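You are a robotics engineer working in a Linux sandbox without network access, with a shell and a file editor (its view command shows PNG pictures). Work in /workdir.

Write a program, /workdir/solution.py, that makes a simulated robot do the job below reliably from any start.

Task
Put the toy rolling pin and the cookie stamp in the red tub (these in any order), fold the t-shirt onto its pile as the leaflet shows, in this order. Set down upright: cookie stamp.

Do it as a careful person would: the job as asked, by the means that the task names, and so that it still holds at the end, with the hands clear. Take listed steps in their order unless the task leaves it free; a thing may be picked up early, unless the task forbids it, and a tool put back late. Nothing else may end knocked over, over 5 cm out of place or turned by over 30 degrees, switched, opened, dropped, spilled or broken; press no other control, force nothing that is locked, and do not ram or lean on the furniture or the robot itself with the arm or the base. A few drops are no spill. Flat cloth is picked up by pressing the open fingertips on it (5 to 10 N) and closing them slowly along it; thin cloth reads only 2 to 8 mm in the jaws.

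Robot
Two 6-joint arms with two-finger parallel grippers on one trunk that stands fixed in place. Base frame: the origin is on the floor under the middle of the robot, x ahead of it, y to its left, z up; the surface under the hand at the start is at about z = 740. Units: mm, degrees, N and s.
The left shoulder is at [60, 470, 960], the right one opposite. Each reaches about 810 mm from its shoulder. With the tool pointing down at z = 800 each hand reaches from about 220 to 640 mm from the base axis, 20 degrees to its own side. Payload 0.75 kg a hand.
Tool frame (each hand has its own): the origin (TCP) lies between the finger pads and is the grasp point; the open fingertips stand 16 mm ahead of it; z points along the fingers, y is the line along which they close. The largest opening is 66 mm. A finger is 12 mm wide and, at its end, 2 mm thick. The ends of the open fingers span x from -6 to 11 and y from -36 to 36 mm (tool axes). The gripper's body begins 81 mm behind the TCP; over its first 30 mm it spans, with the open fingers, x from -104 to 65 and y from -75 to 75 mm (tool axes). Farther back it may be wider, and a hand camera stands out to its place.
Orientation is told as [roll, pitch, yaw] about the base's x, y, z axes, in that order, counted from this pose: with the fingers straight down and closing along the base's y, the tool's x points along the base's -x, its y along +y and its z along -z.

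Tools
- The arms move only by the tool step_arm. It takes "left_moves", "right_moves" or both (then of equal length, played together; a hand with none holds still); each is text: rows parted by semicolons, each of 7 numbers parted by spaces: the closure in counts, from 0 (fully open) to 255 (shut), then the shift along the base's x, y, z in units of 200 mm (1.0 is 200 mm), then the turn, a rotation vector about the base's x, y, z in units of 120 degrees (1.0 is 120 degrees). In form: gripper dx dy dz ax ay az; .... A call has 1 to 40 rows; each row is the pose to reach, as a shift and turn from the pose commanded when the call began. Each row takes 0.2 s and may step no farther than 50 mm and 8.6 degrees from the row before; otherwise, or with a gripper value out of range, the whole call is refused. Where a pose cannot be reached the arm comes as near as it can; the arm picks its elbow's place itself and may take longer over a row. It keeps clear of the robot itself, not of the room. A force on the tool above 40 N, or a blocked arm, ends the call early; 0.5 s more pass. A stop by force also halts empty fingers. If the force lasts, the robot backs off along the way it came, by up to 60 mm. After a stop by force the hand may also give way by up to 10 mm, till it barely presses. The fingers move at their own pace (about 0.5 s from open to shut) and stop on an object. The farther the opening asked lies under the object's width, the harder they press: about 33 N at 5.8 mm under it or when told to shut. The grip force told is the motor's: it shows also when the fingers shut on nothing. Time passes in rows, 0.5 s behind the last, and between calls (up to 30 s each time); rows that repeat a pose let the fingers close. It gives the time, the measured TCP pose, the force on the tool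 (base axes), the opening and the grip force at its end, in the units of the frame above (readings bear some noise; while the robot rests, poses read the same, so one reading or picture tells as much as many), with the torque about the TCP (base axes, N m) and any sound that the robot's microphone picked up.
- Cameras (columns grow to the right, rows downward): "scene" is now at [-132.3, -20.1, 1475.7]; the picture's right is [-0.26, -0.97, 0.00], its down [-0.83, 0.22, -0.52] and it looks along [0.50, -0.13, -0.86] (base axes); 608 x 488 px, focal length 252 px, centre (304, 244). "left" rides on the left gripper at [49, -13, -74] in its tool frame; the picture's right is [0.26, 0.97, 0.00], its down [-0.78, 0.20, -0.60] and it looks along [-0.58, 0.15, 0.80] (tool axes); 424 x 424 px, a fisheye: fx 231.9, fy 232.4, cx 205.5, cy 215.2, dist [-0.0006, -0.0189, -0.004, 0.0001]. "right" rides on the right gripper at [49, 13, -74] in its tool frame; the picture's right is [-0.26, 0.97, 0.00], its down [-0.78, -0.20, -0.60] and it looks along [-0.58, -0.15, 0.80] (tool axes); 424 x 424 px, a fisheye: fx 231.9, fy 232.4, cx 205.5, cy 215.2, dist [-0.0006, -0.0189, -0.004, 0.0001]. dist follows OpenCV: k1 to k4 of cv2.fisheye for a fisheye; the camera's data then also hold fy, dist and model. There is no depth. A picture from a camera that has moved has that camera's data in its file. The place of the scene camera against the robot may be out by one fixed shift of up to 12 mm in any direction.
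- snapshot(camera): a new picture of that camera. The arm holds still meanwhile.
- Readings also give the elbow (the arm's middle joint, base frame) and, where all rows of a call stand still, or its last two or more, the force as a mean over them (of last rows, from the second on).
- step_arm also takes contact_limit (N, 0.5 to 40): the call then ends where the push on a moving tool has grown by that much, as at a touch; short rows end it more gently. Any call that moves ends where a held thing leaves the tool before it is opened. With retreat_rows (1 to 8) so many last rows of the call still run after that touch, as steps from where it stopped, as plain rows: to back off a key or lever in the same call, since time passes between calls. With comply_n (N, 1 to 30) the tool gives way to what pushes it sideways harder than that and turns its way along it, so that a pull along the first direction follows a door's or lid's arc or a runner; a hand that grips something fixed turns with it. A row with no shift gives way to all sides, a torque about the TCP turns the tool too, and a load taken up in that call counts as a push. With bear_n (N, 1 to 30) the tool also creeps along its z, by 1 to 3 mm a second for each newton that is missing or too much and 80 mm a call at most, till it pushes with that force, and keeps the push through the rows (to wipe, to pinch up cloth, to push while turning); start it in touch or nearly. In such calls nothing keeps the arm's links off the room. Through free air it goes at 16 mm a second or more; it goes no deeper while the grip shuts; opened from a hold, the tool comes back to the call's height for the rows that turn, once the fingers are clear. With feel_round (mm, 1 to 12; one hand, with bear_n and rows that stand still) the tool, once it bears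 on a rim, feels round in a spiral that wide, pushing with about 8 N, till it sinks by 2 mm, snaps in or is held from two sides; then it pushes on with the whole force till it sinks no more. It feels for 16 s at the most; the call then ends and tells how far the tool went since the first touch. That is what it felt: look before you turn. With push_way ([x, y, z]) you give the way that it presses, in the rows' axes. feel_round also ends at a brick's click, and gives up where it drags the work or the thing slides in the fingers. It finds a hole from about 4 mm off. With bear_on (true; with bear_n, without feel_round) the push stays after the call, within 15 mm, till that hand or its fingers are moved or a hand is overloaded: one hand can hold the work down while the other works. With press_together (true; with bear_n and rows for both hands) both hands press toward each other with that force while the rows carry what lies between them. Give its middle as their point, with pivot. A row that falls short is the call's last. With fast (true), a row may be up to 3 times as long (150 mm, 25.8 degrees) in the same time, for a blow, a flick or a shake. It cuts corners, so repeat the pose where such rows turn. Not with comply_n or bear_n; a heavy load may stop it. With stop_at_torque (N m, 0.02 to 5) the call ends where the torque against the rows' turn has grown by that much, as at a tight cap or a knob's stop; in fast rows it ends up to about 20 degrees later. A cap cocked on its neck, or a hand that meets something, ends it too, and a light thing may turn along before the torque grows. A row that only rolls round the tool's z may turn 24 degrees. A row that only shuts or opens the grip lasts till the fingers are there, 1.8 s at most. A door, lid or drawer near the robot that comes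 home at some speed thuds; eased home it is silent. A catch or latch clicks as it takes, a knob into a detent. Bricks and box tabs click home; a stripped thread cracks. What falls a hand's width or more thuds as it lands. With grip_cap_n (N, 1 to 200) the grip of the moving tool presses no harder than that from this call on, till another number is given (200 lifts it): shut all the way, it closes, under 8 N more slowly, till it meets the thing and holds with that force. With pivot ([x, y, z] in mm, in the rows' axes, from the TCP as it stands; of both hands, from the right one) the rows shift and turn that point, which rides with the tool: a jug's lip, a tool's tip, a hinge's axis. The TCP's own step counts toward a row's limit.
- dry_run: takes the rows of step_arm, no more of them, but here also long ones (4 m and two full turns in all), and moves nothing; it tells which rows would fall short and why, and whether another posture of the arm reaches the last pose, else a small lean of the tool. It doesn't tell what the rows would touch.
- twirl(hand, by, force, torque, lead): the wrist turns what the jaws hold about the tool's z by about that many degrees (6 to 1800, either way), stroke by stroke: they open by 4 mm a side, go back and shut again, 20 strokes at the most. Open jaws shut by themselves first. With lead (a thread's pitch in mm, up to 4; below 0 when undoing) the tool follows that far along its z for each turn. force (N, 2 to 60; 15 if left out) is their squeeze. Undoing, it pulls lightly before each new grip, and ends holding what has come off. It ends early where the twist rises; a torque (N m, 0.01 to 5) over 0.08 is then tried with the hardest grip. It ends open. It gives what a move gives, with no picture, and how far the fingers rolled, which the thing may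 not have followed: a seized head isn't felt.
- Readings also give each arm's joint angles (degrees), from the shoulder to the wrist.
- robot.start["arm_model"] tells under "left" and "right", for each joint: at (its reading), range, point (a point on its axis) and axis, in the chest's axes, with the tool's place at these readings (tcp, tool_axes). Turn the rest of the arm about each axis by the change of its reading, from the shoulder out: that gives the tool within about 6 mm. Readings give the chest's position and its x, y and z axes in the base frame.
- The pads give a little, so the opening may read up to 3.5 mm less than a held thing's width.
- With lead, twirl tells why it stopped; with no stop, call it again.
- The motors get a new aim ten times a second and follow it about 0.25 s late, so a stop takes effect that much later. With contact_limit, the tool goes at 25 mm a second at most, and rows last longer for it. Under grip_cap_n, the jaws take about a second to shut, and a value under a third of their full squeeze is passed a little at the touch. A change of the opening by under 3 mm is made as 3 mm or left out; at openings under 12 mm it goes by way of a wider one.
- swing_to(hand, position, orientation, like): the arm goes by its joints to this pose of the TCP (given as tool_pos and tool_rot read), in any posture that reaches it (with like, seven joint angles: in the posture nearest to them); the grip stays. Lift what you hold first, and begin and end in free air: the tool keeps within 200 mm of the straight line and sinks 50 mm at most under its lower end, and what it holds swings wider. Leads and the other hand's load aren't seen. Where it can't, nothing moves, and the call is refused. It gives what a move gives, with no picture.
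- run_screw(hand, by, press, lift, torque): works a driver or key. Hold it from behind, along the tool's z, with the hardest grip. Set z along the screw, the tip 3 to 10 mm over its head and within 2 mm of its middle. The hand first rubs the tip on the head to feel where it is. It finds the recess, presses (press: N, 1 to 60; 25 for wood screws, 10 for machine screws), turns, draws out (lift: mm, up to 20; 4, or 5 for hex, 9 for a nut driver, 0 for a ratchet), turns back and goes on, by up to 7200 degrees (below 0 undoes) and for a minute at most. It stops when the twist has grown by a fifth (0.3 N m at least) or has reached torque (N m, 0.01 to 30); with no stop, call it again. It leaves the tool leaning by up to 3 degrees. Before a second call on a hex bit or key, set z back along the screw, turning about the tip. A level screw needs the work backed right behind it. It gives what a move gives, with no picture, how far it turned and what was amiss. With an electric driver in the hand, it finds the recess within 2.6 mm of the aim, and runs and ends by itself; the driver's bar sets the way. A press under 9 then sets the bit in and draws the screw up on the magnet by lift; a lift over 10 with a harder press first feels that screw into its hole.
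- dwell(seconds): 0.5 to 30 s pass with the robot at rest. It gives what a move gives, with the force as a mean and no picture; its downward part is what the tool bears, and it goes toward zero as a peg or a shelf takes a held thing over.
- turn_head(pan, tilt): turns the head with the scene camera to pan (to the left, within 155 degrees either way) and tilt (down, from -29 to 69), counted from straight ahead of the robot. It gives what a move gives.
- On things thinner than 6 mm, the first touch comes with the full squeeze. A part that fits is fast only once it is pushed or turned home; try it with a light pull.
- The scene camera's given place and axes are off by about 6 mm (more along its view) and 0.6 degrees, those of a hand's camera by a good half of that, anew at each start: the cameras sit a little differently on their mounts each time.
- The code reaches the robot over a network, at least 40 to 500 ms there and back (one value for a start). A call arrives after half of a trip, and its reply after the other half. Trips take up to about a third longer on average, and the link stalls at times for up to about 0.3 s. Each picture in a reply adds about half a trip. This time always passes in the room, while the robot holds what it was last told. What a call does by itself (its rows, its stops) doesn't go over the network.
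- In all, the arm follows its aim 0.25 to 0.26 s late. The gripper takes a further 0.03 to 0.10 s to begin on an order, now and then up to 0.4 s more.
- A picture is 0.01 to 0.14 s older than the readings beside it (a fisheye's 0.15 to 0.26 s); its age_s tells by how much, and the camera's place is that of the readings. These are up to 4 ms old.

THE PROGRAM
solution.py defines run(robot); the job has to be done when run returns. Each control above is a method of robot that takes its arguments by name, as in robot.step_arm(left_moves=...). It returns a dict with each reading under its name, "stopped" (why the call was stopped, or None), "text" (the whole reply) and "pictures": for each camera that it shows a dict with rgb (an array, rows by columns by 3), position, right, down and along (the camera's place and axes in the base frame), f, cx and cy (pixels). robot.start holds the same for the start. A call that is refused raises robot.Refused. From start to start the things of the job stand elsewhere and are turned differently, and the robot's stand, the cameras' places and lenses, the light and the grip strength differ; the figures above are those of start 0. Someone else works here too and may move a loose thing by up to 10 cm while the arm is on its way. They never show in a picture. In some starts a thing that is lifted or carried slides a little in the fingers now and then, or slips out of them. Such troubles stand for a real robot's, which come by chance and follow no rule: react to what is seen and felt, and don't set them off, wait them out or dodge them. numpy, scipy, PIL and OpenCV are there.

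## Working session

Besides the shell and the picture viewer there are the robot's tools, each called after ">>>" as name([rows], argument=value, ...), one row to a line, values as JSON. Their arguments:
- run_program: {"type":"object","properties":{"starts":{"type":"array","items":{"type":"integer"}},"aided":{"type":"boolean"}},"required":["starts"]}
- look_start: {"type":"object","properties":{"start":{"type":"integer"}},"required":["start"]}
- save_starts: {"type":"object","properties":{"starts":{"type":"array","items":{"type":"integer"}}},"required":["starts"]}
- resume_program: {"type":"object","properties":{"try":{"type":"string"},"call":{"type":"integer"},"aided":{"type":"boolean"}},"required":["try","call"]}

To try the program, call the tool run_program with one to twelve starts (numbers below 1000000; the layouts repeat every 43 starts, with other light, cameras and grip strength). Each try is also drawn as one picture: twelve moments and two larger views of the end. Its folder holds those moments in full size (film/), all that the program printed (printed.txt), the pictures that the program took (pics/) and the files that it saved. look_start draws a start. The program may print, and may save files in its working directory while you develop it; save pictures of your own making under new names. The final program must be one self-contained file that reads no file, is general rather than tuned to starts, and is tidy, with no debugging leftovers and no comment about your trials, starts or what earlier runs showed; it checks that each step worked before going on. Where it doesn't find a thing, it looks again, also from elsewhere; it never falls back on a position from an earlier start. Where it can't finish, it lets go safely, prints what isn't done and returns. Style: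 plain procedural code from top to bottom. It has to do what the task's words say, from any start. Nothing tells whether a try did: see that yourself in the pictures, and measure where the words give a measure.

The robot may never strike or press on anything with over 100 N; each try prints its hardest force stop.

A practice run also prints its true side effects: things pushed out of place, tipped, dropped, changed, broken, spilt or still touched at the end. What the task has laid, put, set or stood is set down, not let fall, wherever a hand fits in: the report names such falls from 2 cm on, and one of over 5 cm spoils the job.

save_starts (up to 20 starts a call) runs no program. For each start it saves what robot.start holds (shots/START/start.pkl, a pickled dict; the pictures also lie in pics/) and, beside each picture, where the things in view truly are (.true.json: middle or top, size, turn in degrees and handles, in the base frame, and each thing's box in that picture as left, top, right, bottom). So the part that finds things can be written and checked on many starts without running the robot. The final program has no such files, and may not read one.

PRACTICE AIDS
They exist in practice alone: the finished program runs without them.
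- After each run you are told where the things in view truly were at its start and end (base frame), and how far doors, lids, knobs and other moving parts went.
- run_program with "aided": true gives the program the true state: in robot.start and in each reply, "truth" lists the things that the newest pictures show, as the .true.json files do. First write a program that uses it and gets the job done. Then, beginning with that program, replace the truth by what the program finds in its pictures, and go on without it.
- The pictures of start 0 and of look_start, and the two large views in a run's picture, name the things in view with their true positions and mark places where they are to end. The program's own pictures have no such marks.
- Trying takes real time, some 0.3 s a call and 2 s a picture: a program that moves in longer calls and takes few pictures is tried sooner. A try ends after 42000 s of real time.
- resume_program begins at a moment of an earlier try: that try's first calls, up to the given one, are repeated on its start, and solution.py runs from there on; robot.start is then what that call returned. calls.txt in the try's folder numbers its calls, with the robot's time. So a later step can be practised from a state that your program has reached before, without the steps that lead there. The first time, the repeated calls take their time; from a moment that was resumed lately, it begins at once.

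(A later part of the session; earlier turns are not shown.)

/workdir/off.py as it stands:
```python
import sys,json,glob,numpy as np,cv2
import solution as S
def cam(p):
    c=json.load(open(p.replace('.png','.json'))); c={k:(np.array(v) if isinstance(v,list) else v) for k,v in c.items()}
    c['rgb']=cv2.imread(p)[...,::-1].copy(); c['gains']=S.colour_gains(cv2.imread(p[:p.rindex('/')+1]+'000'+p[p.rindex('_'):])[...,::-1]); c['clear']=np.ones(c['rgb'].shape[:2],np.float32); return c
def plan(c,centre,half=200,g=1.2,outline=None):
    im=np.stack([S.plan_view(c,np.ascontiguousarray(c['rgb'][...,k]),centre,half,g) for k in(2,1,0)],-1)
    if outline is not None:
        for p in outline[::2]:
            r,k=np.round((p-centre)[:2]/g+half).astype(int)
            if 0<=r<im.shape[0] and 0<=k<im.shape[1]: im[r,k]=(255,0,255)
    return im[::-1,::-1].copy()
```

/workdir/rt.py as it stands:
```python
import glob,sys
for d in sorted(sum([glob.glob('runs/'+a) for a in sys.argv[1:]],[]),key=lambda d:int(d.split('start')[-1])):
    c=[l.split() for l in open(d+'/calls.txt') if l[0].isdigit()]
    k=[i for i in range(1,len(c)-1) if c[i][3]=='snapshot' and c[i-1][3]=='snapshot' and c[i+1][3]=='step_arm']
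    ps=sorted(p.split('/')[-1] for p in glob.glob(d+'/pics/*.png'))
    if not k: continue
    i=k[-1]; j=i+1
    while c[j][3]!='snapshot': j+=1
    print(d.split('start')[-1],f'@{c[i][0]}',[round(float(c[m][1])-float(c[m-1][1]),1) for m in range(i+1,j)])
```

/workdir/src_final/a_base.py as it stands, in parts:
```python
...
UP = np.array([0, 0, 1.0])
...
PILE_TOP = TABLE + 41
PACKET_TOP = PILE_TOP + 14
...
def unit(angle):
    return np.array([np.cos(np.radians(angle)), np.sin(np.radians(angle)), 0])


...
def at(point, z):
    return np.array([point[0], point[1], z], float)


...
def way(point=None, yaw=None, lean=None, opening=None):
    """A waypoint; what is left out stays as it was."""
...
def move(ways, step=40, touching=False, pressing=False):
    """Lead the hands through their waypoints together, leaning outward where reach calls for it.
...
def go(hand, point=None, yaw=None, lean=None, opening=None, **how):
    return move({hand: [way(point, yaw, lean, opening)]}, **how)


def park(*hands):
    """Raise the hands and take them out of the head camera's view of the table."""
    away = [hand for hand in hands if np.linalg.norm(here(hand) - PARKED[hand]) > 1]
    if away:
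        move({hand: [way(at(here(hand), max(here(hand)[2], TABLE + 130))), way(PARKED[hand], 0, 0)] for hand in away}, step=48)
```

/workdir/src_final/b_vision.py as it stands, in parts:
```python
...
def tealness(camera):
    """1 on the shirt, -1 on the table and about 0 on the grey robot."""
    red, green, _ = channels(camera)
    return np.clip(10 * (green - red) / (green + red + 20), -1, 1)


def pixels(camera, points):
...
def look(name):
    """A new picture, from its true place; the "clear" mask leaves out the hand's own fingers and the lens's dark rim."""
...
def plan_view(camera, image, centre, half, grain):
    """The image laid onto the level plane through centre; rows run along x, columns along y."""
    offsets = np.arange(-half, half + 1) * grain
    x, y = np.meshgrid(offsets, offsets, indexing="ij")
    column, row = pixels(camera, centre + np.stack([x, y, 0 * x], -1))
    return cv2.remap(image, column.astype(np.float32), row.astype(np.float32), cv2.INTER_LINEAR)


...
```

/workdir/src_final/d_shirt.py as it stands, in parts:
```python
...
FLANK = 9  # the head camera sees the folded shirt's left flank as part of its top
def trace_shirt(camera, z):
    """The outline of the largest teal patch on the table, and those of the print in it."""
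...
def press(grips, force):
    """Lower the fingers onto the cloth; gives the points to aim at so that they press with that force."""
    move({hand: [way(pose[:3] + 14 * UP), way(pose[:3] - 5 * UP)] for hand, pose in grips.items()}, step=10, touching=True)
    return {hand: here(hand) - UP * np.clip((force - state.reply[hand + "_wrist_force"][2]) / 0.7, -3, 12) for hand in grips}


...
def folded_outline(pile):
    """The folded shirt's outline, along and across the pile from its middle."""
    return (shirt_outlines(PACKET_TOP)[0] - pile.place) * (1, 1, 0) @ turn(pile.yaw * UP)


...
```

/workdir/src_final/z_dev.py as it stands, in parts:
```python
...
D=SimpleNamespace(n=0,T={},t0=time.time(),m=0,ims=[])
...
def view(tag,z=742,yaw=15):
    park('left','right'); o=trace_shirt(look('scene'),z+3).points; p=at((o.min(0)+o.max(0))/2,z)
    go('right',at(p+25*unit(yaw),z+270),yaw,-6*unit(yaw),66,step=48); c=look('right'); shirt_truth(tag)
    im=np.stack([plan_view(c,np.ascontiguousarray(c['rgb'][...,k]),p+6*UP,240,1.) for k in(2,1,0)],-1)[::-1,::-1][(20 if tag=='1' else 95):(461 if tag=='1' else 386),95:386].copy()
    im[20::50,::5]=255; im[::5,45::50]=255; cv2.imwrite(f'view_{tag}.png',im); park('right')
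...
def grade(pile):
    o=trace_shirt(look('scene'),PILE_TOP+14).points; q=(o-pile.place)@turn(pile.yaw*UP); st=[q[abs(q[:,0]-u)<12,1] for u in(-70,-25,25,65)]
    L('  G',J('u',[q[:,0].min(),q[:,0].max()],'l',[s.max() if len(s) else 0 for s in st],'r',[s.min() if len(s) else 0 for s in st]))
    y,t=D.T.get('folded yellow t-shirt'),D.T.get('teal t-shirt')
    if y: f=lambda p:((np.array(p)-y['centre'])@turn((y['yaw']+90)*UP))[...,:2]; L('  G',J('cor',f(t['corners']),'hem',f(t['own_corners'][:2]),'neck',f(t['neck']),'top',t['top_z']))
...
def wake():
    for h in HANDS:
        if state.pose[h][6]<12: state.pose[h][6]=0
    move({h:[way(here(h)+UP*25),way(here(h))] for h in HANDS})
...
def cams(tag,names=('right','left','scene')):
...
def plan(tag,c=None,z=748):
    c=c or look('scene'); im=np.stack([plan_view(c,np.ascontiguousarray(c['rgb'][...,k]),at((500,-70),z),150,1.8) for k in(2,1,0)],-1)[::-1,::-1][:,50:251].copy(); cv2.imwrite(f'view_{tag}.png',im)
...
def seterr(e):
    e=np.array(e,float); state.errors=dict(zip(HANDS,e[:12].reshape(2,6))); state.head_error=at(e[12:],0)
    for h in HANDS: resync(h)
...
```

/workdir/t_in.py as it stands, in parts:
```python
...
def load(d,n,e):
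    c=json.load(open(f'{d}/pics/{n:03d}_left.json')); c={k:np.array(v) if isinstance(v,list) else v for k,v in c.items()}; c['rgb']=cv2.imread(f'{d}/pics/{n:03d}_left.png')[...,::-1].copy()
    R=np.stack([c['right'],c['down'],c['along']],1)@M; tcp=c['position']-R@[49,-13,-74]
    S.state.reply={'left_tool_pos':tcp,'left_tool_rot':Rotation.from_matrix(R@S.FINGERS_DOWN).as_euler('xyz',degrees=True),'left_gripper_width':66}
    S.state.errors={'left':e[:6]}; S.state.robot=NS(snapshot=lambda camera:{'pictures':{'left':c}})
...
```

```bash
cd /workdir && python3 sh.py '107_*' '114_*' && python3 rt.py '107_*' '114_*' | tr '\n' ';'; python3 -c "
import cv2; a=cv2.imread('v/a.png'); cv2.imwrite('v/a.png',cv2.resize(a,None,fx=1.5,fy=1.5,interpolation=cv2.INTER_CUBIC))"
```

```text
  30 strip l [78, 80, 79, 81, 81] r [-77, -81, -82, -78, -73] yaw -6 | pack l [102, 93, 79, 81] r [-65, -75, -86, -89] w 192 pile [ 360. -276.] 18
  31 strip l [77, 77, 78, 77, 79] r [-76, -76, -78, -76, -75] yaw -13 | pack l [85, 86, 95, 98] r [-77, -80, -84, -85] w 183 pile [ 378. -235.] 18
  32 strip l [82, 82, 80, 79, 79] r [-76, -80, -84, -79, -75] yaw -13 | pack l [89, 87, 98, 104] r [-84, -83, -82, -81] w 189 pile [ 374. -252.] 17
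  33 strip l [86, 83, 82, 80, 78] r [-80, -84, -82, -80, -80] yaw -4 | pack l [92, 91, 90, 90] r [-92, -89, -90, -92] w 185 pile [ 385. -275.] 17
  34 strip l [82, 83, 82, 79, 82] r [-80, -83, -84, -80, -78] yaw -14 | pack l [84, 82, 92, 94] r [-84, -85, -86, -87] w 182 pile [ 365. -251.] 16
  35 strip l [85, 85, 85, 84, 90] r [-85, -84, -86, -84, -83] yaw -14 | pack l [85, 88, 105, 112] r [-91, -96, -96, -87] w 210 pile [ 365. -242.] 15
  36 strip l [81, 81, 82, 80, 84] r [-77, -81, -81, -79, -80] yaw -2 | pack l [88, 91, 87, 81] r [-89, -85, -93, -97] w 188 pile [ 370. -258.] 17
  37 strip l [78, 80, 78, 77, 80] r [-74, -78, -81, -77, -73] yaw -14 | pack l [89, 104, 110, 94] r [-94, -87, -89, -82] w 205 pile [ 385. -228.] 18
  38 strip l [85, 81, 78, 75, 71] r [-75, -80, -83, -76, -69] yaw -12 | pack l [83, 82, 80, 86] r [-85, -79, -74, -76] w 171 pile [ 378. -243.] 18
  39 strip l [83, 82, 81, 82, 84] r [-76, -81, -84, -81, -78] yaw -13 | pack l [83, 84, 97, 100] r [-86, -83, -80, -76] w 187 pile [ 386. -238.] 16
 258 strip l [79, 79, 77, 75, 78] r [-83, -79, -77, -76, -74] yaw -7 | pack l [87, 83, 87, 88] r [-78, -77, -74, -72] w 166 pile [ 375. -264.] 16
 260 strip l [81, 79, 77, 76, 76] r [-81, -79, -78, -77, -75] yaw -14 | pack l [82, 85, 87, 93] r [-83, -82, -81, -80] w 177 pile [ 395. -247.] 16
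 263 strip l [82, 80, 79, 75, 74] r [-75, -79, -82, -77, -69] yaw -13 | pack l [92, 93, 93, 93] r [-75, -75, -78, -71] w 174 pile [ 390. -250.] 18
 265 strip l [81, 80, 77, 76, 77] r [-79, -79, -80, -77, -70] yaw -15 | pack l [86, 87, 101, 107] r [-79, -85, -93, -98] w 206 pile [ 376. -254.] 17
 268 strip l [84, 80, 78, 78, 79] r [-79, -80, -81, -78, -76] yaw -14 | pack l [90, 87, 82, 83] r [-71, -72, -71, -68] w 163 pile [ 374. -256.] 17
 271 strip l [82, 79, 78, 77, 77] r [-78, -79, -81, -77, -73] yaw -4 | pack l [82, 82, 75, 67] r [-84, -87, -93, -99] w 182 pile [ 358. -271.] 16
 274 strip l [86, 84, 83, 80, 81] r [-80, -83, -86, -80, -77] yaw -13 | pack l [83, 80, 83, 90] r [-88, -90, -97, -95] w 188 pile [ 372. -249.] 17
 277 strip l [85, 82, 81, 79, 80] r [-82, -82, -83, -80, -77] yaw -14 | pack l [84, 85, 83, 83] r [-92, -92, -93, -92] w 180 pile [ 382. -230.] 16
 280 strip l [82, 78, 81, 81, 86] r [-73, -79, -82, -78, -76] yaw -3 | pack l [88, 78, 82, 85] r [-79, -82, -87, -90] w 178 pile [ 356. -264.] 17
 283 strip l [84, 81, 80, 79, 80] r [-79, -81, -83, -79, -77] yaw -13 | pack l [85, 80, 85, 89] r [-83, -83, -83, -82] w 172 pile [ 388. -249.] 18
 285 strip l [82, 81, 81, 80, 83] r [-77, -79, -83, -79, -79] yaw -14 | pack l [88, 82, 88, 93] r [-78, -80, -85, -85] w 179 pile [ 376. -262.] 17
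 287 strip l [81, 77, 77, 76, 78] r [-77, -78, -79, -76, -74] yaw -14 | pack l [87, 82, 76, 81] r [-76, -78, -78, -78] w 165 pile [ 380. -241.] 18
30 @111 [2.3, 2.6, 5.1, 2.7, 3.8];31 @109 [2.4, 2.2, 4.9, 2.4, 3.6];32 @106 [2.1, 2.4, 4.9, 2.5, 3.8];33 @117 [2.7, 2.2, 5.2, 2.5, 3.6];34 @143 [2.5, 2.2, 4.9, 2.5, 3.6];35 @143 [2.5, 2.3, 5.1, 2.5, 3.6];36 @118 [2.4, 2.4, 5.3, 2.7, 4.0];37 @137 [2.0, 2.3, 2.8, 1.3, 2.2, 5.1, 2.5, 3.5];38 @115 [2.5, 2.2, 4.9, 2.5, 3.7];39 @108 [2.8, 2.5, 5.1, 2.7, 3.9];258 @104 [2.1, 2.3, 5.1, 2.5, 3.8];260 @111 [2.0, 2.2, 4.9, 2.4, 3.5];263 @122 [2.1, 2.3, 2.2, 1.3, 2.3, 5.4, 2.5, 3.9];265 @97 [2.3, 2.2, 4.8, 2.4, 3.5];268 @112 [2.1, 2.4, 5.1, 2.6, 3.8];271 @114 [2.0, 2.3, 5.0, 2.5, 3.7];274 @114 [1.9, 2.2, 5.0, 2.4, 3.7];277 @156 [2.7, 2.4, 5.1, 2.6, 3.9];280 @111 [2.4, 2.2, 4.9, 2.4, 3.8];283 @115 [2.6, 2.4, 5.2, 2.4, 3.8];285 @124 [1.9, 2.2, 5.1, 2.4, 3.7];287 @116 [1.9, 2.2, 4.9, 2.4, 3.6];
```

View /workdir/v/a.png

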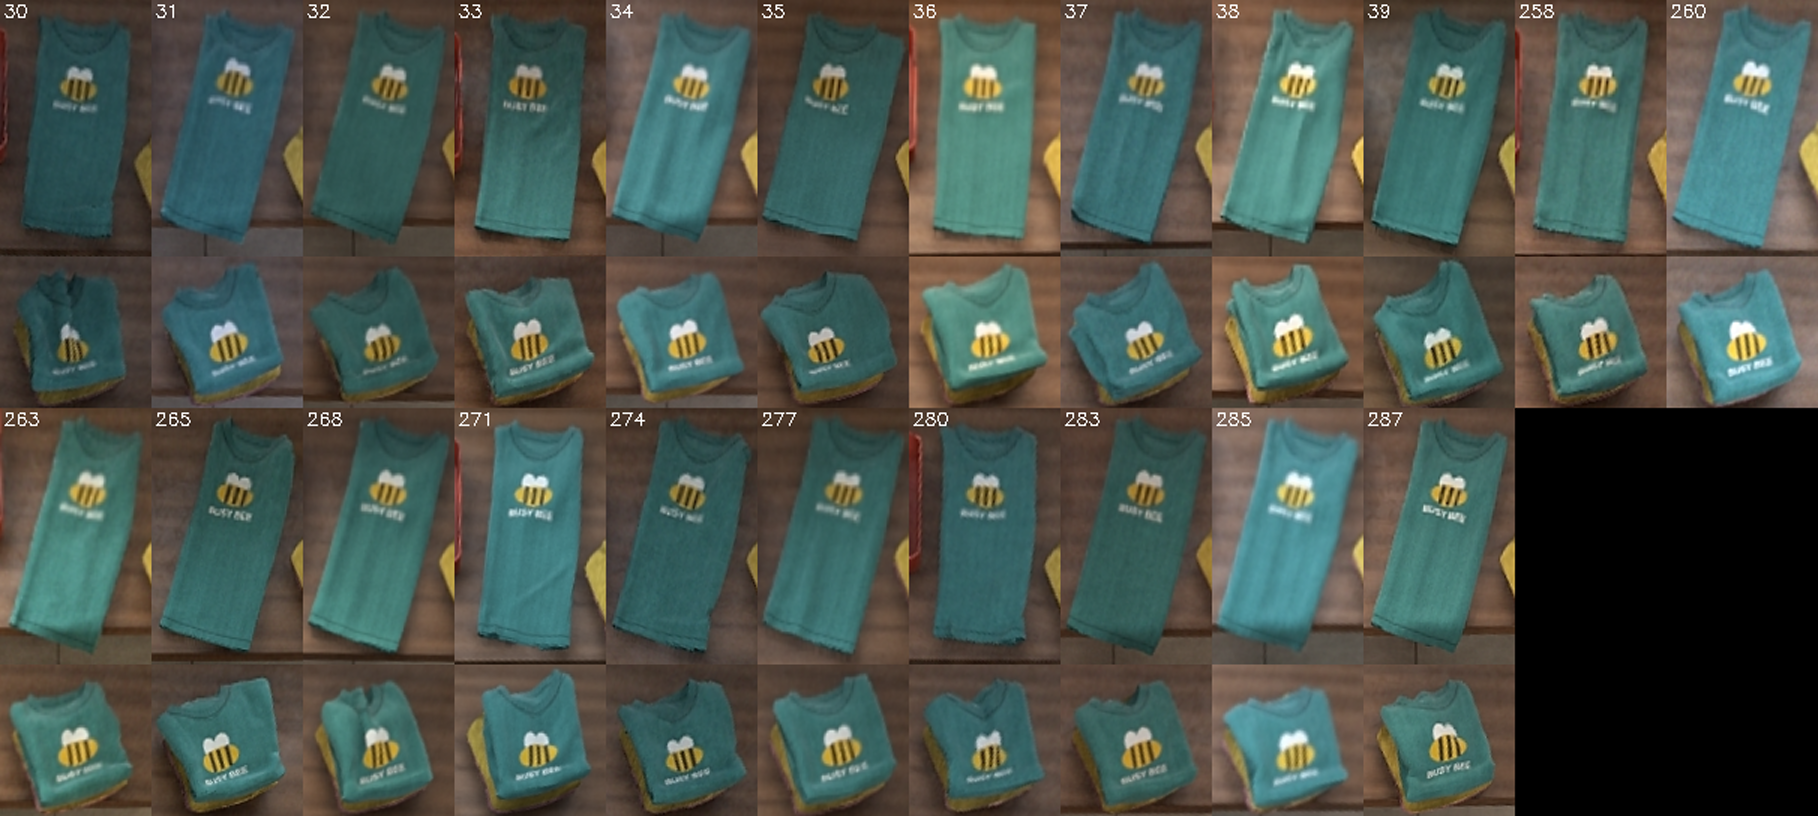

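```bash
cd /workdir && python3 oc.py 114_start30; python3 oc.py 107_start268; sed -n 137,174p src/z_dev.py | cut -c1-240; sed -n 110,119p runs/114_start30/calls.txt; cat ed.py
```

```text
114_start30 [0.0,-0.22,0.16,0.36,1.14,4.11,0.61,0.27,-0.04,-2.96,-0.52,-3.75,8.0,-5.42] [ 1. -6.  2.]
107_start268 [0.36,0.13,-0.06,-2.2,-0.3,-0.63,-0.18,0.01,-0.06,-0.41,0.05,-1.67,-5.67,4.26] [-1. -3.  0.]
def packet(pile): return (shirt_outlines(PACKET_TOP)[0] - pile.place) * (1, 1, 0) @ turn(pile.yaw * UP)
def tuck_test(e,place=None,yaw=None):
    seterr(e); wake(); view('3',795); y=D.T.get('folded yellow t-shirt'); p=SimpleNamespace(place=np.array(place or y['centre']),yaw=yaw or y['yaw']+90)
    D.T.setdefault('folded yellow t-shirt',dict(centre=p.place,yaw=p.yaw-90))
    grade(p); square_up(SimpleNamespace(place=np.array(place),yaw=yaw) if place else p); view('4',795); grade(p); pile_truth('after')
after('tub_past_hand',lambda r,*a:L('  N stamp at spot',r[1]))
def lift_test(e,yaw,pile):
    seterr(e); pile=SimpleNamespace(place=at(pile,768),yaw=pile[2]); along=unit(yaw)
    for h in HANDS: state.pose[h][6]=0
    l,r=here('left'),here('right'); middle,half=(l+r)/2,span(l-r)/2+5; out=[(gap('left'),gap('right'))]
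    lift=[across(at(middle+o*along,CLOTH+z),yaw,half,ln) for o,z,ln in((0,40,PINCH_LEANS),(5,90,PINCH_LEANS),(10,140,CARRY_LEANS),(0,190,CARRY_LEANS),(-15,240,CARRY_LEANS))]
    for ln in lift+laying_lines(pile,half)[0]:
        move(dict(zip(HANDS,zip(ln))),45); out.append((gap('left'),gap('right')))
    L('  G',J(l,r,half),out)
def tilt_test(e):
    import pickle
    seterr(e); state.pose['left'][6]=0; p=here('left'); y=state.pose['left'][3]; c=p-7*unit(y)+9*UP; out=[]
    for t in 0,15,30,50,-15,-30:
        ln=13-t; g=c+(p-c)@turn(-t*unit(y-90)).T; g[2]=max(g[2],p[2])
        move({'left':[way(opening=46),way(),way(p+20*UP),way(g+20*UP,y,ln*unit(y)),way(g)]},step=20); close_on(TOYS['rolling pin'])
        move({'left':[way(at(g,TABLE+140)),way(at(p,TABLE+140),0,13*unit(0))]},step=30)
        if abs(t)<40: go('left',at(p,TABLE+85),step=30)
        out.append((t,look('left'),read_pose('left'))); L('  G',t,gap('left'),J(read_pose('left'),D.T.get('toy rolling pin',{}).get('centre',0)))
        move({'left':[way(at(p,TABLE+140)),way(at(g,TABLE+140),y,ln*unit(y)),way(g+15*UP)]},step=30); go('left',g,step=8,touching=True)
    pickle.dump(out,open('tilt.pkl','wb'))
after('hangs_level',lambda r,*a:L('  G level',r))
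def dangle_test(e,t,when):
    global close_on,hangs_level
    seterr(e); state.pose['left'][6]=0; release(TOYS['rolling pin']); real=close_on; n=[0]; hl=hangs_level; k=[0]
    def close_on(toy):
        n[0]+=toy.twist>0
        if n[0]==1 and toy.twist:
            p=here('left'); y=state.pose['left'][3]; c=p-7*unit(y)+9*UP; g=c+(p-c)@turn(-t*unit(y-90)).T+10*unit(y); g[2]=max(g[2],p[2])
            move({'left':[way(p+20*UP),way(g+20*UP,y,(13-t)*unit(y)),way(g)]},step=20)
        return real(toy)
    def hangs_level(toy):
        k[0]+=1; r=hl(toy); return True if k[0]<when else r
    put_toys_in_tub(); park(*HANDS)
110 247.1 s snapshot
111 247.6 s snapshot
112 249.9 s step_arm
113 252.5 s step_arm
114 257.6 s step_arm
115 260.3 s step_arm
116 264.1 s step_arm
117 264.5 s snapshot
118 268.1 s step_arm
119 269.8 s step_arm
def sub(p,*pairs):
    p='/workdir/src/'+p; s=open(p).read()
    for a,b in zip(pairs[::2],pairs[1::2]):
        assert s.count(a)==1,(a,s.count(a)); s=s.replace(a,b)
    open(p,'w').write(s)
def between(p,a,b,new):
    p='/workdir/src/'+p; s=open(p).read(); i=s.index(a); j=s.index(b,i) if b else len(s)
    open(p,'w').write(s[:i]+new+s[j:])
```

```bash
cd /workdir && cat >> src/z_dev.py <<'E'
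def smooth_test(e,u=40,o0=34,z=8,force=5,n=1):
    seterr(e); wake(); view('3',795); y=D.T['folded yellow t-shirt']; p=SimpleNamespace(place=np.array(y['centre']),yaw=y['yaw']+90); grade(p)
    for _ in range(n):
        o=folded_outline(p); s=o[np.abs(o[:,0]-u)<12,1]; mid=(s.max()-FLANK+s.min())/2
        pt=at(p.place+u*unit(p.yaw)+mid*unit(p.yaw+90),PILE_TOP+z)
        g={'right':way(pt,p.yaw,10*unit(p.yaw),o0)}
        move({'right':[g['right']+np.r_[h*UP,0,0,0,0] for h in(110,45)]},step=45); cams('a',('right',))
        low=press(g,force)['right']; cams('b',('right',))
        move({'right':[way(low)]+[way(low,opening=x) for x in np.linspace(o0,66,5)[1:]]+[way()]},step=12,pressing=True); cams('c',('right',))
        move({'right':[way(at(low,PILE_TOP+40)),way(at(low,PILE_TOP+110))]},step=25,touching=True)
    view('4',795); grade(p)
    cv2.imwrite('all.png',np.hstack([cv2.resize(cv2.imread(f),(291,291)) for f in('view_3.png','cam_a.png','cam_b.png','cam_c.png','view_4.png')]))
E
./mk.sh; echo "smooth_test([0.0,-0.22,0.16,0.36,1.14,4.11,0.61,0.27,-0.04,-2.96,-0.52,-3.75,8.0,-5.42])" > q/1; echo "smooth_test([0.36,0.13,-0.06,-2.2,-0.3,-0.63,-0.18,0.01,-0.06,-0.41,0.05,-1.67,-5.67,4.26])" > q/2
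cat > al.sh <<'E'
#!/bin/bash
cd /workdir; for r in "$@"; do ls -d runs/${r}_*; grep -hE "^  G|TROUBLE|!!|smooth.* r " runs/${r}_*/log.txt | cut -c1-150; done
python3 -c "
import cv2,glob,sys,numpy as np
cv2.imwrite('v/a.png',np.vstack([cv2.imread(glob.glob(f'runs/{r}_*/all.png')[0]) for r in sys.argv[1:]]))" "$@"
E
chmod +x al.sh
```

```text
(no output)
```

>>> resume_program(try="114_start30", call=116, aided=true)

```text
start 30: the program ran to its end; ended at 297 s after 24 calls; force stops 0; side effects: kid pile was pushed out of place; picture: runs/119_start30/film.png
truly, at the start (base frame, mm): toy rolling pin middle [324.0, 22.0, 756.0], turned -90.0 degrees; kid tub top [505.0, 110.0, 744.0], turned -90.0 degrees; cookie stamp middle [452.0, -21.0, 771.0], turned -122.0 degrees; teal t-shirt middle [505.0, -239.0, 742.0], its own corners (two of the hem, then the upper outer ends) [[287.0, -107.0, 742.0], [314.0, -407.0, 743.0], [626.0, -460.0, 743.0], [586.0, -1.0, 743.0]], the middle of its top edge [684.0, -224.0, 742.0], 100% lying open; red tub middle [505.0, 110.0, 762.0], turned -90.0 degrees
truly, at the end (base frame, mm): toy rolling pin middle [502.0, 91.0, 760.0], turned 7.0 degrees; kid tub top [505.0, 104.0, 744.0], turned -90.0 degrees; cookie stamp middle [442.0, 120.0, 775.0], turned -110.0 degrees; teal t-shirt middle [363.0, -272.0, 793.0], its own corners (two of the hem, then the upper outer ends) [[453.0, -241.0, 792.0], [453.0, -297.0, 787.0], [404.0, -237.0, 794.0], [414.0, -302.0, 794.0]], the middle of its top edge [453.0, -249.0, 803.0], 27% lying open; hexagon cake middle [345.0, 510.0, 758.0], turned -90.0 degrees; hexagon cake middle [345.0, 600.0, 758.0], turned -90.0 degrees; jam tart middle [365.0,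 -815.0, 750.0], turned -90.0 degrees; low wooden block middle [450.0, 620.0, 753.0], turned -90.0 degrees; chocolate brownie middle [455.0, -815.0, 751.0], turned -95.0 degrees; honey bun middle [365.0, -900.0, 752.0], turned -90.0 degrees; cake square middle [455.0, -900.0, 752.0], turned -86.0 degrees; folded yellow t-shirt middle [363.0, -276.0, 770.0], turned -72.0 degrees; folded pink t-shirt middle [367.0, -278.0, 750.0], turned -74.0 degrees; t-shirt leaflet middle [681.0, -720.0, 873.0], turned -89.0 degrees
truly, parts that move: white pastry box inner wall turns from 90 (shut) to 0 (open) degrees: 0 at the start, 0 to 0 on the way, 0 at the end; white pastry box wall top turns from 90 (shut) to 0 (open) degrees: -0 at the start, -0 to -0 on the way, -0 at the end; white pastry box front wall turns from 90 (shut) to 0 (open) degrees: -0 at the start, -0 to -0 on the way, -0 at the end
```

>>> resume_program(try="107_start268", call=117, aided=true)

```text
start 268: the program ran to its end; ended at 278 s after 24 calls; force stops 0; side effects: kid pile was pushed out of place; picture: runs/120_start268/film.png
truly, at the start (base frame, mm): toy rolling pin middle [327.0, 166.0, 756.0], turned 119.0 degrees; kid tub top [505.0, 160.0, 744.0], turned -90.0 degrees; cookie stamp middle [368.0, 19.0, 771.0], turned -51.0 degrees; teal t-shirt middle [505.0, -190.0, 742.0], its own corners (two of the hem, then the upper outer ends) [[287.0, -57.0, 742.0], [314.0, -357.0, 743.0], [626.0, -410.0, 743.0], [586.0, 49.0, 743.0]], the middle of its top edge [684.0, -174.0, 742.0], 100% lying open; red tub middle [505.0, 160.0, 762.0], turned -90.0 degrees
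truly, at the end (base frame, mm): toy rolling pin middle [513.0, 145.0, 760.0], turned -177.0 degrees; kid tub top [505.0, 157.0, 744.0], turned -90.0 degrees; cookie stamp middle [438.0, 177.0, 775.0], turned -33.0 degrees; teal t-shirt middle [361.0, -242.0, 796.0], its own corners (two of the hem, then the upper outer ends) [[419.0, -208.0, 788.0], [437.0, -247.0, 785.0], [401.0, -236.0, 791.0], [421.0, -276.0, 796.0]], the middle of its top edge [447.0, -201.0, 784.0], 25% lying open; hexagon cake middle [345.0, 560.0, 758.0], turned -90.0 degrees; jam tart middle [365.0, -765.0, 750.0], turned -90.0 degrees; hexagon cake middle [345.0, 650.0, 758.0], turned -90.0 degrees; chocolate brownie middle [455.0, -765.0, 751.0], turned -95.0 degrees; honey bun middle [365.0, -850.0, 752.0], turned -90.0 degrees; low wooden block middle [450.0, 670.0, 753.0], turned -90.0 degrees; cake square middle [455.0, -850.0, 752.0], turned -86.0 degrees; red tub middle [505.0, 157.0, 762.0], turned -90.0 degrees; folded yellow t-shirt middle [370.0, -246.0, 770.0], turned -72.0 degrees; white pastry box inner wall middle [440.0, -952.0, 741.0], turned to 0.0 degrees (shut 90.0, open 0.0); t-shirt leaflet middle [706.0, -704.0, 873.0], turned -86.0 degrees; folded pink t-shirt middle [375.0, -247.0, 750.0], turned -73.0 degrees
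truly, parts that move: white pastry box inner wall turns from 90 (shut) to 0 (open) degrees: 0 at the start, 0 to 0 on the way, 0 at the end; white pastry box wall top turns from 90 (shut) to 0 (open) degrees: -0 at the start, -0 to -0 on the way, -0 at the end; white pastry box front wall turns from 90 (shut) to 0 (open) degrees: -0 at the start, -0 to -0 on the way, -0 at the end; white pastry box right front ear turns from 90 (shut) to 0 (open) degrees: -0 at the start, -0 to -0 on the way, -0 at the end
```

```bash
cd /workdir && ./al.sh 119 120
```

```text
runs/119_start30
#1 267 [902] wake<smooth_test r [298,-620,977,-1,-1,0] e [2,-2,-1] F [-1,-1,3] w 30.2 q [-33,-12,0,116,3,77,-28] 
#4 272 [906] view<smooth_test r [392,-267,1065,15,-6,-2] e [1,-4,3] F [-6,-3,-4] w 65.9 q [30,10,0,73,4,103,19] 
  G u [-95,113] l [95,88,75,76] r [-72,-82,-90,-95]
  G cor [[-67,93],[-97,-61],[72,-88],[93,74]] hem [[95,3],[79,-47]] neck [96,-7] top 829
#9 280 [914] smooth_test r [406,-279,834,18,10,3] e [0,-6,2] F [0,0,3] w 33.6 q [29,13,0,116,0,42,16] 
#11 282 [948] press<smooth_test r [406,-279,784,18,10,3] e [4,2,8] F [-8,-6,24] w 33.1 q [30,20,0,118,-1,33,18] 
#13 285 [1031] smooth_test r [406,-279,787,18,10,3] e [6,0,5] F [0,-4,19] w 63.8 q [29,20,0,118,-1,33,18] 
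#15 288 [1082] smooth_test r [406,-279,891,18,10,3] e [3,5,-1] F [0,0,-5] w 65.9 q [30,8,0,111,0,51,18] 
#18 293 [1087] view<smooth_test r [386,-266,1065,15,-6,-2] e [-1,-2,-2] F [-6,-3,-4] w 65.9 q [30,9,0,75,5,102,20] 
  G u [-93,111] l [96,89,79,82] r [-71,-78,-90,-93]
  G cor [[-62,98],[-94,-63],[73,-88],[93,76]] hem [[96,5],[79,-48]] neck [94,-2] top 820
runs/120_start268
#1 249 [1023] wake<smooth_test r [300,-621,978,0,-1,0] e [0,-2,-1] F [0,-1,3] w 29.6 q [-32,-12,0,116,0,77,-30] 
#4 253 [1026] view<smooth_test r [388,-242,1065,15,-6,-2] e [2,-2,1] F [-5,-4,-4] w 65.9 q [34,12,0,70,2,103,20] 
  G u [-107,97] l [87,82,77,78] r [-77,-78,-76,-72]
  G cor [[-79,88],[-92,-68],[93,-53],[87,73]] hem [[59,23],[60,-22]] neck [87,10] top 831
#9 260 [1035] smooth_test r [409,-236,834,18,10,3] e [-1,-1,1] F [2,1,3] w 34.3 q [35,17,0,110,-4,44,21] 
#11 262 [1072] press<smooth_test r [409,-236,784,18,10,3] e [5,4,8] F [0,0,16] w 34.3 q [35,23,0,111,-4,35,22] 
#13 265 [1163] smooth_test r [409,-236,787,18,10,3] e [7,1,5] F [4,0,12] w 64.4 q [35,23,0,111,-5,35,22] 
#15 268 [1209] smooth_test r [409,-236,891,18,10,3] e [2,1,-1] F [1,0,-4] w 65.9 q [36,12,0,106,-4,53,21] 
#18 274 [1214] view<smooth_test r [387,-239,1065,15,-6,-2] e [-1,0,0] F [-6,-4,-4] w 65.9 q [34,12,0,71,2,102,21] 
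  G u [-106,99] l [87,82,81,81] r [-77,-77,-75,-70]
  G cor [[-78,89],[-88,-71],[94,-51],[94,73]] hem [[58,21],[63,-22]] neck [87,19] top 819
```

View /workdir/v/a.png

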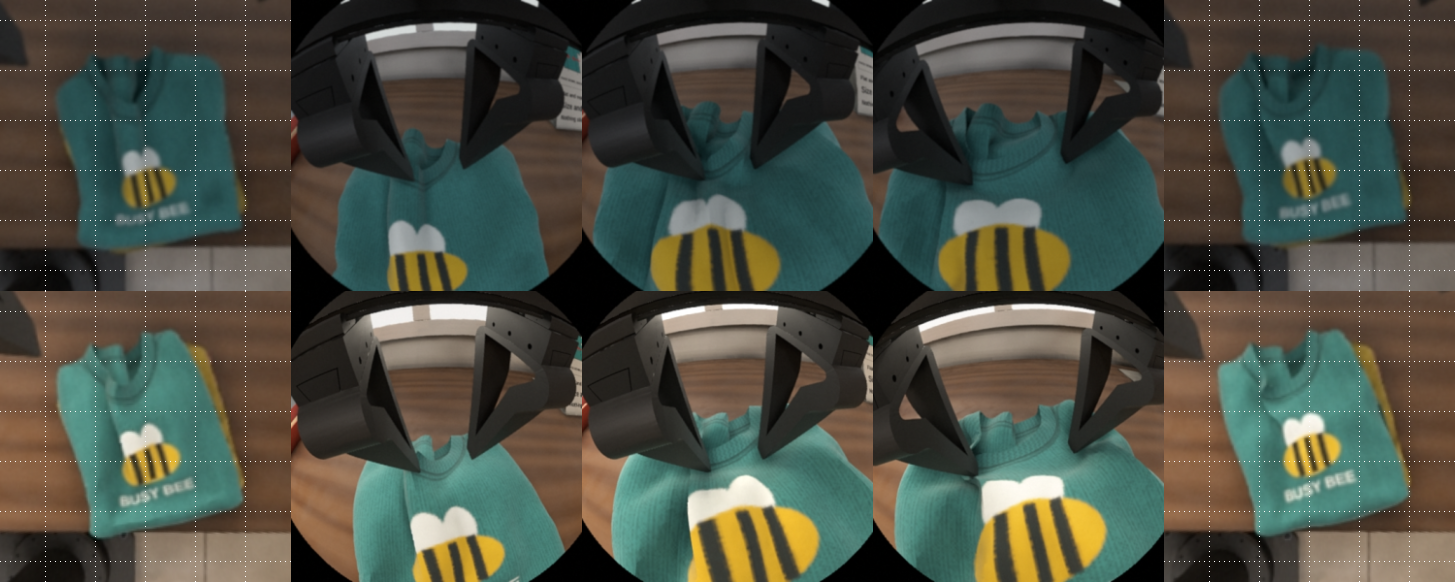

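```bash
cd /workdir && cat > q/1 <<'E'
seterr([0.0,-0.22,0.16,0.36,1.14,4.11,0.61,0.27,-0.04,-2.96,-0.52,-3.75,8.0,-5.42]); wake()
go('right',(480,-690,860),0,50*unit(0),66); c=look('right')
ys,zs=np.meshgrid(np.linspace(-560,-880,960),np.linspace(1010,735,825)); u,v=pixels(c,np.stack([650+0.25*(zs-740),ys,zs],-1))
cv2.imwrite('all.png',cv2.remap(c['rgb'][...,::-1].copy(),u.astype('f'),v.astype('f'),cv2.INTER_CUBIC)[300:])
E
```

```text
(no output)
```

>>> resume_program(try="114_start30", call=116)

```text
start 30: the program ran to its end; ended at 270 s after 6 calls; force stops 0; side effects: kid pile was pushed out of place; picture: runs/121_start30/film.png
truly, at the start (base frame, mm): toy rolling pin middle [324.0, 22.0, 756.0], turned -90.0 degrees; kid tub top [505.0, 110.0, 744.0], turned -90.0 degrees; cookie stamp middle [452.0, -21.0, 771.0], turned -122.0 degrees; teal t-shirt middle [505.0, -239.0, 742.0], its own corners (two of the hem, then the upper outer ends) [[287.0, -107.0, 742.0], [314.0, -407.0, 743.0], [626.0, -460.0, 743.0], [586.0, -1.0, 743.0]], the middle of its top edge [684.0, -224.0, 742.0], 100% lying open; red tub middle [505.0, 110.0, 762.0], turned -90.0 degrees
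truly, at the end (base frame, mm): toy rolling pin middle [502.0, 91.0, 760.0], turned 7.0 degrees; kid tub top [505.0, 104.0, 744.0], turned -90.0 degrees; cookie stamp middle [442.0, 120.0, 775.0], turned -110.0 degrees; teal t-shirt middle [362.0, -274.0, 795.0], its own corners (two of the hem, then the upper outer ends) [[452.0, -245.0, 797.0], [453.0, -297.0, 788.0], [404.0, -239.0, 799.0], [414.0, -306.0, 800.0]], the middle of its top edge [456.0, -254.0, 816.0], 27% lying open; chocolate brownie middle [455.0, -815.0, 751.0], turned -95.0 degrees; jam tart middle [365.0, -815.0, 750.0], turned -90.0 degrees; t-shirt leaflet middle [681.0, -720.0, 873.0], turned -89.0 degrees; cake square middle [455.0, -900.0, 752.0], turned -86.0 degrees; hexagon cake middle [345.0, 510.0, 758.0], turned -90.0 degrees; honey bun middle [365.0, -900.0, 752.0], turned -90.0 degrees; hexagon cake middle [345.0, 600.0, 758.0], turned -90.0 degrees; white pastry box inner wall middle [440.0, -1001.0, 741.0], turned to 0.0 degrees (shut 90.0, open 0.0); low wooden block middle [450.0, 620.0, 753.0], turned -90.0 degrees; white pastry box wall top middle [440.0, -1029.0, 741.0], turned to -0.0 degrees (shut 90.0, open 0.0); white pastry box front wall middle [440.0, -1057.0, 741.0], turned to -0.0 degrees (shut 90.0, open 0.0); white pastry box left front ear middle [546.0, -1056.0, 741.0], turned to -0.0 degrees (shut 90.0, open 0.0)
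truly, parts that move: white pastry box inner wall turns from 90 (shut) to 0 (open) degrees: 0 at the start, 0 to 0 on the way, 0 at the end; white pastry box wall top turns from 90 (shut) to 0 (open) degrees: -0 at the start, -0 to -0 on the way, -0 at the end; white pastry box front wall turns from 90 (shut) to 0 (open) degrees: -0 at the start, -0 to -0 on the way, -0 at the end; white pastry box left front ear turns from 90 (shut) to 0 (open) degrees: -0 at the start, -0 to -0 on the way, -0 at the end
```

```bash
cd /workdir && ./al.sh 121
```

```text
runs/121_start30
```

View /workdir/v/a.png

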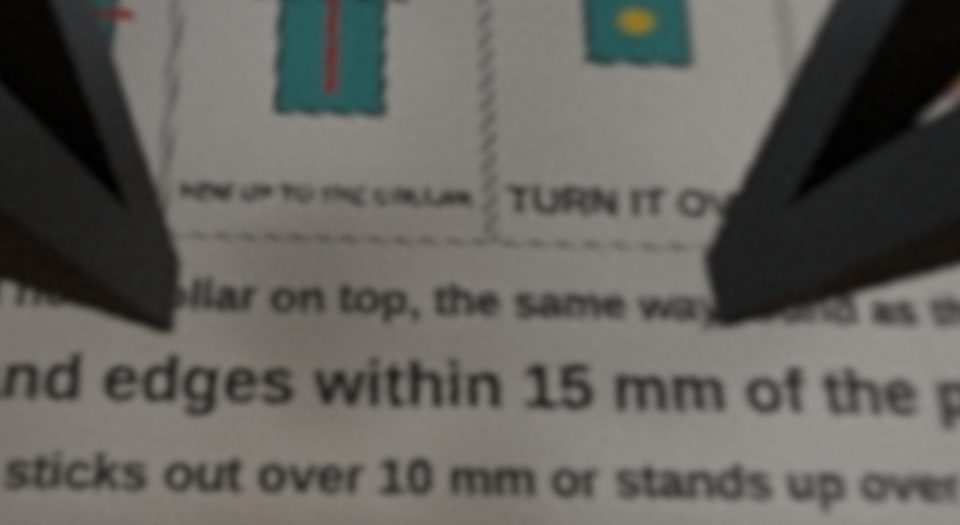

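```bash
cd /workdir && p=$(ls runs/121*/pics/*_right.png | tail -1); python3 - <<E
from off import *
c=cam("$p")
ys,zs=np.meshgrid(np.linspace(-440,-1000,1400),np.linspace(880,735,360)); u,v=S.pixels(c,np.stack([650+0.25*(zs-740),ys,zs],-1))
im=cv2.remap(c['rgb'][...,::-1].copy(),u.astype('f'),v.astype('f'),cv2.INTER_CUBIC); cv2.imwrite('v/a.png',cv2.convertScaleAbs(im,alpha=1.6))
E
```

```text
[ WARN:0@0.427] global loadsave.cpp:275 findDecoder imread_('runs/121_start30/pics/000_right.png'): can't open/read file: check file path/integrity
Traceback (most recent call last):
  File "<stdin>", line 2, in <module>
  File "/workdir/off.py", line 5, in cam
    c['rgb']=cv2.imread(p)[...,::-1].copy(); c['gains']=S.colour_gains(cv2.imread(p[:p.rindex('/')+1]+'000'+p[p.rindex('_'):])[...,::-1]); c['clear']=np.ones(c['rgb'].shape[:2],np.float32); return c
                                                                       ~~~~~~~~~~~~~~~~~~~~~~~~~~~~~~~~~~~~~~~~~~~~~~~~~~~~~~~^^^^^^^^^^
TypeError: 'NoneType' object is not subscriptable
```

View /workdir/v/a.png

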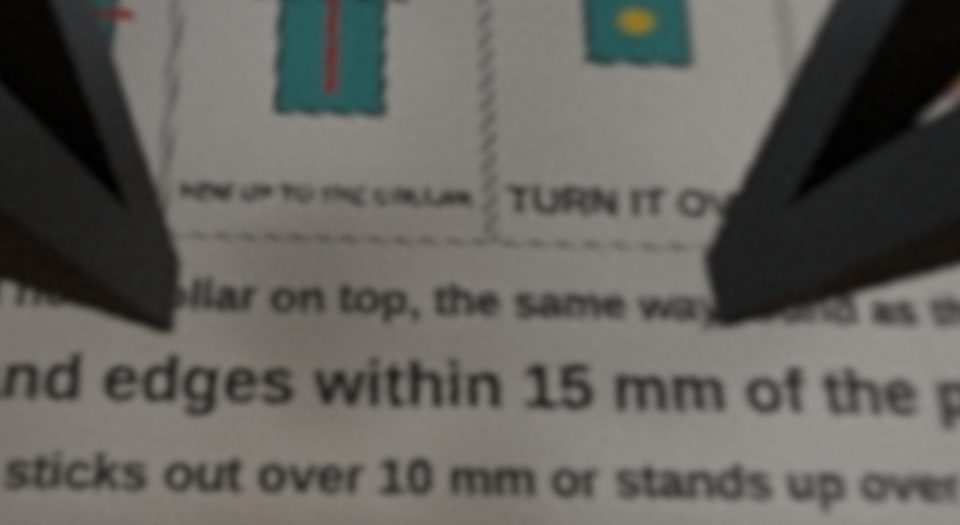

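```bash
cd /workdir && p=$(ls runs/121*/pics/*_right.png | tail -1); python3 - <<E
from off import *
p="$p"; c=json.load(open(p.replace('.png','.json'))); c={k:(np.array(v) if isinstance(v,list) else v) for k,v in c.items()}
ys,zs=np.meshgrid(np.linspace(-440,-1000,1400),np.linspace(880,735,360)); u,v=S.pixels(c,np.stack([650+0.25*(zs-740),ys,zs],-1))
im=cv2.remap(cv2.imread(p),u.astype('f'),v.astype('f'),cv2.INTER_CUBIC); cv2.imwrite('v/a.png',cv2.convertScaleAbs(im,alpha=1.6))
E
```

```text
(no output)
```

View /workdir/v/a.png

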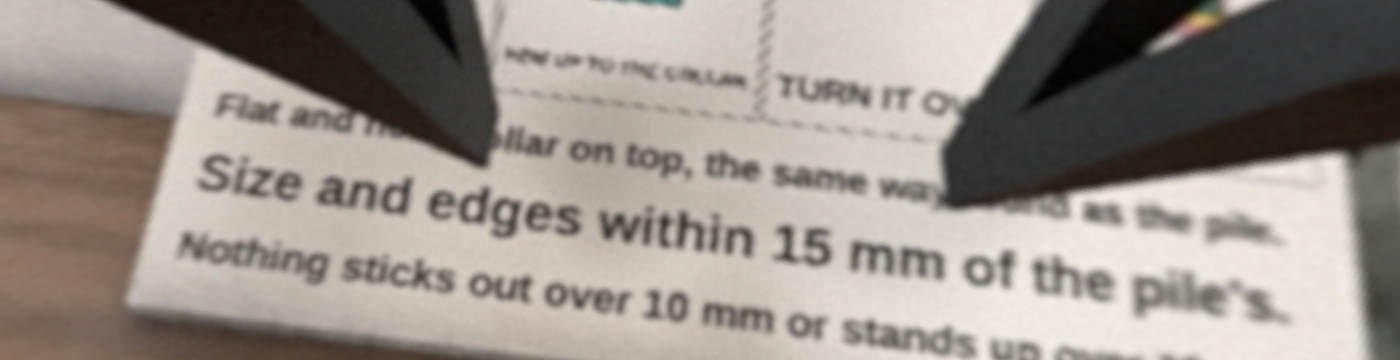

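```bash
cd /workdir && p=$(ls runs/121*/pics/*_right.png | tail -1); python3 - <<E
from off import *
p="$p"; c=json.load(open(p.replace('.png','.json'))); c={k:(np.array(v) if isinstance(v,list) else v) for k,v in c.items()}
ys,zs=np.meshgrid(np.linspace(-760,-1020,780),np.linspace(780,690,270)); u,v=S.pixels(c,np.stack([650+0.25*(zs-740),ys,zs],-1))
im=cv2.remap(cv2.imread(p),u.astype('f'),v.astype('f'),cv2.INTER_CUBIC); cv2.imwrite('v/a.png',cv2.convertScaleAbs(im,alpha=1.5))
E
```

```text
(no output)
```

View /workdir/v/a.png

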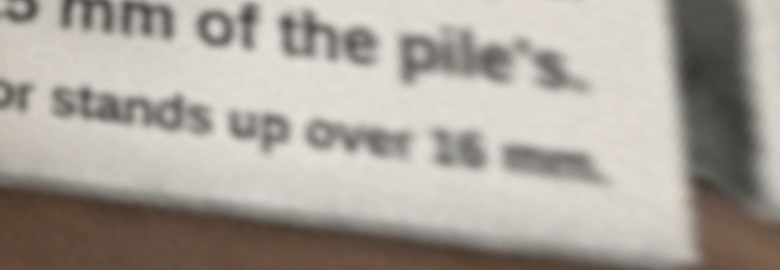

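```bash
cd /workdir && cat >> src/z_dev.py <<'E'
def scan(tag):
    import pickle
    park('left','right'); o=trace_shirt(look('scene'),PACKET_TOP).points; p=at((o.min(0)+o.max(0))/2,PACKET_TOP); cs=[]
    for du,dv in (-10,-60),(-10,0),(-10,60),(40,60),(40,0),(40,-60),(90,-60),(90,0),(90,60):
        q=at(p+du*unit(15)+dv*unit(105),915); move({'right':[way(q+20*UP,15,-6*unit(15),66),way(q)]},step=48); cs.append(look('right'))
    park('right'); pickle.dump((p,cs,dict(D.T)),open(f'scan_{tag}.pkl','wb'))
E
./mk.sh; echo "seterr([0.0,-0.22,0.16,0.36,1.14,4.11,0.61,0.27,-0.04,-2.96,-0.52,-3.75,8.0,-5.42]); wake(); scan('a')" > q/1
cat > hm.py <<'E'
from off import *
import pickle
def hmap(f,g=1.5,half=95):
    p,cs,T=pickle.load(open(f,'rb')); zs=np.arange(775,845,1.); hp=[]
    for c in cs:
        l=np.log(c['rgb'].astype(np.float32).sum(2)+30); d=cv2.GaussianBlur(l,(0,0),.7)-cv2.GaussianBlur(l,(0,0),4)
        hp.append(d/np.sqrt(cv2.GaussianBlur(d*d,(0,0),4)+1e-5))
    cost=[]
    for z in zs:
        v=np.array([S.plan_view(c,h,S.at(p,z),half,g) for c,h in zip(cs,hp)]); m=np.array([S.plan_view(c,cv2.erode(c['clear'],np.ones((9,9))),S.at(p,z),half,g)>.99 for c in cs]); n=m.sum(0)
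        cost.append(cv2.GaussianBlur((((v*m).sum(0)**2-(v*v*m).sum(0))/np.maximum(n*(n-1),2)).astype('f'),(0,0),4.5))
    cost=np.array(cost); from scipy.ndimage import gaussian_filter1d; cost=gaussian_filter1d(cost,1.5,axis=0)
    h=cv2.medianBlur(zs[cost.argmax(0)].astype('f'),5); c=cs[1]
    teal=cv2.morphologyEx((S.plan_view(c,S.tealness(c),S.at(p,805),half,g)>.4).astype('u1'),cv2.MORPH_CLOSE,np.ones((41,41))); inner=cv2.erode(teal,np.ones((11,11)))>0
    im=cv2.applyColorMap(np.clip((h-785)*255/50,0,255).astype('u1'),cv2.COLORMAP_TURBO); im[teal==0]=0
    print(f.split('/')[1],f[-5],'pct 25 50 75 99.5',np.percentile(h[inner],[25,50,75,99.5]),'top',T['teal t-shirt']['top_z'],'conf %.2f'%np.median(cost.max(0)[inner]))
    return np.vstack([plan(c,S.at(p,805),half,g),im[::-1,::-1]])
if __name__=='__main__':
    cv2.imwrite('v/a.png',np.hstack([hmap(f) for r in sys.argv[1:] for f in sorted(glob.glob(f'runs/{r}_*/scan_*.pkl'))]))
E
```

```text
(no output)
```

>>> resume_program(try="114_start30", call=116, aided=true)

```text
start 30: the program ran to its end; ended at 292 s after 25 calls; force stops 0; side effects: kid pile was pushed out of place; picture: runs/122_start30/film.png
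truly, at the start (base frame, mm): toy rolling pin middle [324.0, 22.0, 756.0], turned -90.0 degrees; kid tub top [505.0, 110.0, 744.0], turned -90.0 degrees; cookie stamp middle [452.0, -21.0, 771.0], turned -122.0 degrees; teal t-shirt middle [505.0, -239.0, 742.0], its own corners (two of the hem, then the upper outer ends) [[287.0, -107.0, 742.0], [314.0, -407.0, 743.0], [626.0, -460.0, 743.0], [586.0, -1.0, 743.0]], the middle of its top edge [684.0, -224.0, 742.0], 100% lying open; red tub middle [505.0, 110.0, 762.0], turned -90.0 degrees
truly, at the end (base frame, mm): toy rolling pin middle [502.0, 91.0, 760.0], turned 7.0 degrees; kid tub top [505.0, 104.0, 744.0], turned -90.0 degrees; cookie stamp middle [442.0, 120.0, 775.0], turned -110.0 degrees; teal t-shirt middle [362.0, -274.0, 795.0], its own corners (two of the hem, then the upper outer ends) [[452.0, -245.0, 797.0], [453.0, -297.0, 788.0], [404.0, -239.0, 799.0], [414.0, -306.0, 800.0]], the middle of its top edge [456.0, -254.0, 816.0], 27% lying open; hexagon cake middle [345.0, 510.0, 758.0], turned -90.0 degrees; hexagon cake middle [345.0, 600.0, 758.0], turned -90.0 degrees; jam tart middle [365.0, -815.0, 750.0], turned -90.0 degrees; low wooden block middle [450.0, 620.0, 753.0], turned -90.0 degrees; chocolate brownie middle [455.0, -815.0, 751.0], turned -95.0 degrees; honey bun middle [365.0, -900.0, 752.0], turned -90.0 degrees; cake square middle [455.0, -900.0, 752.0], turned -86.0 degrees; folded yellow t-shirt middle [363.0, -277.0, 770.0], turned -72.0 degrees; t-shirt leaflet middle [681.0, -720.0, 873.0], turned -89.0 degrees; folded pink t-shirt middle [367.0, -278.0, 750.0], turned -74.0 degrees
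```

```bash
cd /workdir && python3 hm.py 122 && python3 -c "
import cv2; a=cv2.imread('v/a.png'); cv2.imwrite('v/a.png',cv2.resize(a,None,fx=1.5,fy=1.5,interpolation=cv2.INTER_CUBIC))"
```

```text
122_start30 a pct 25 50 75 99.5 [805. 810. 814. 825.] top 829.0 conf 0.36
```

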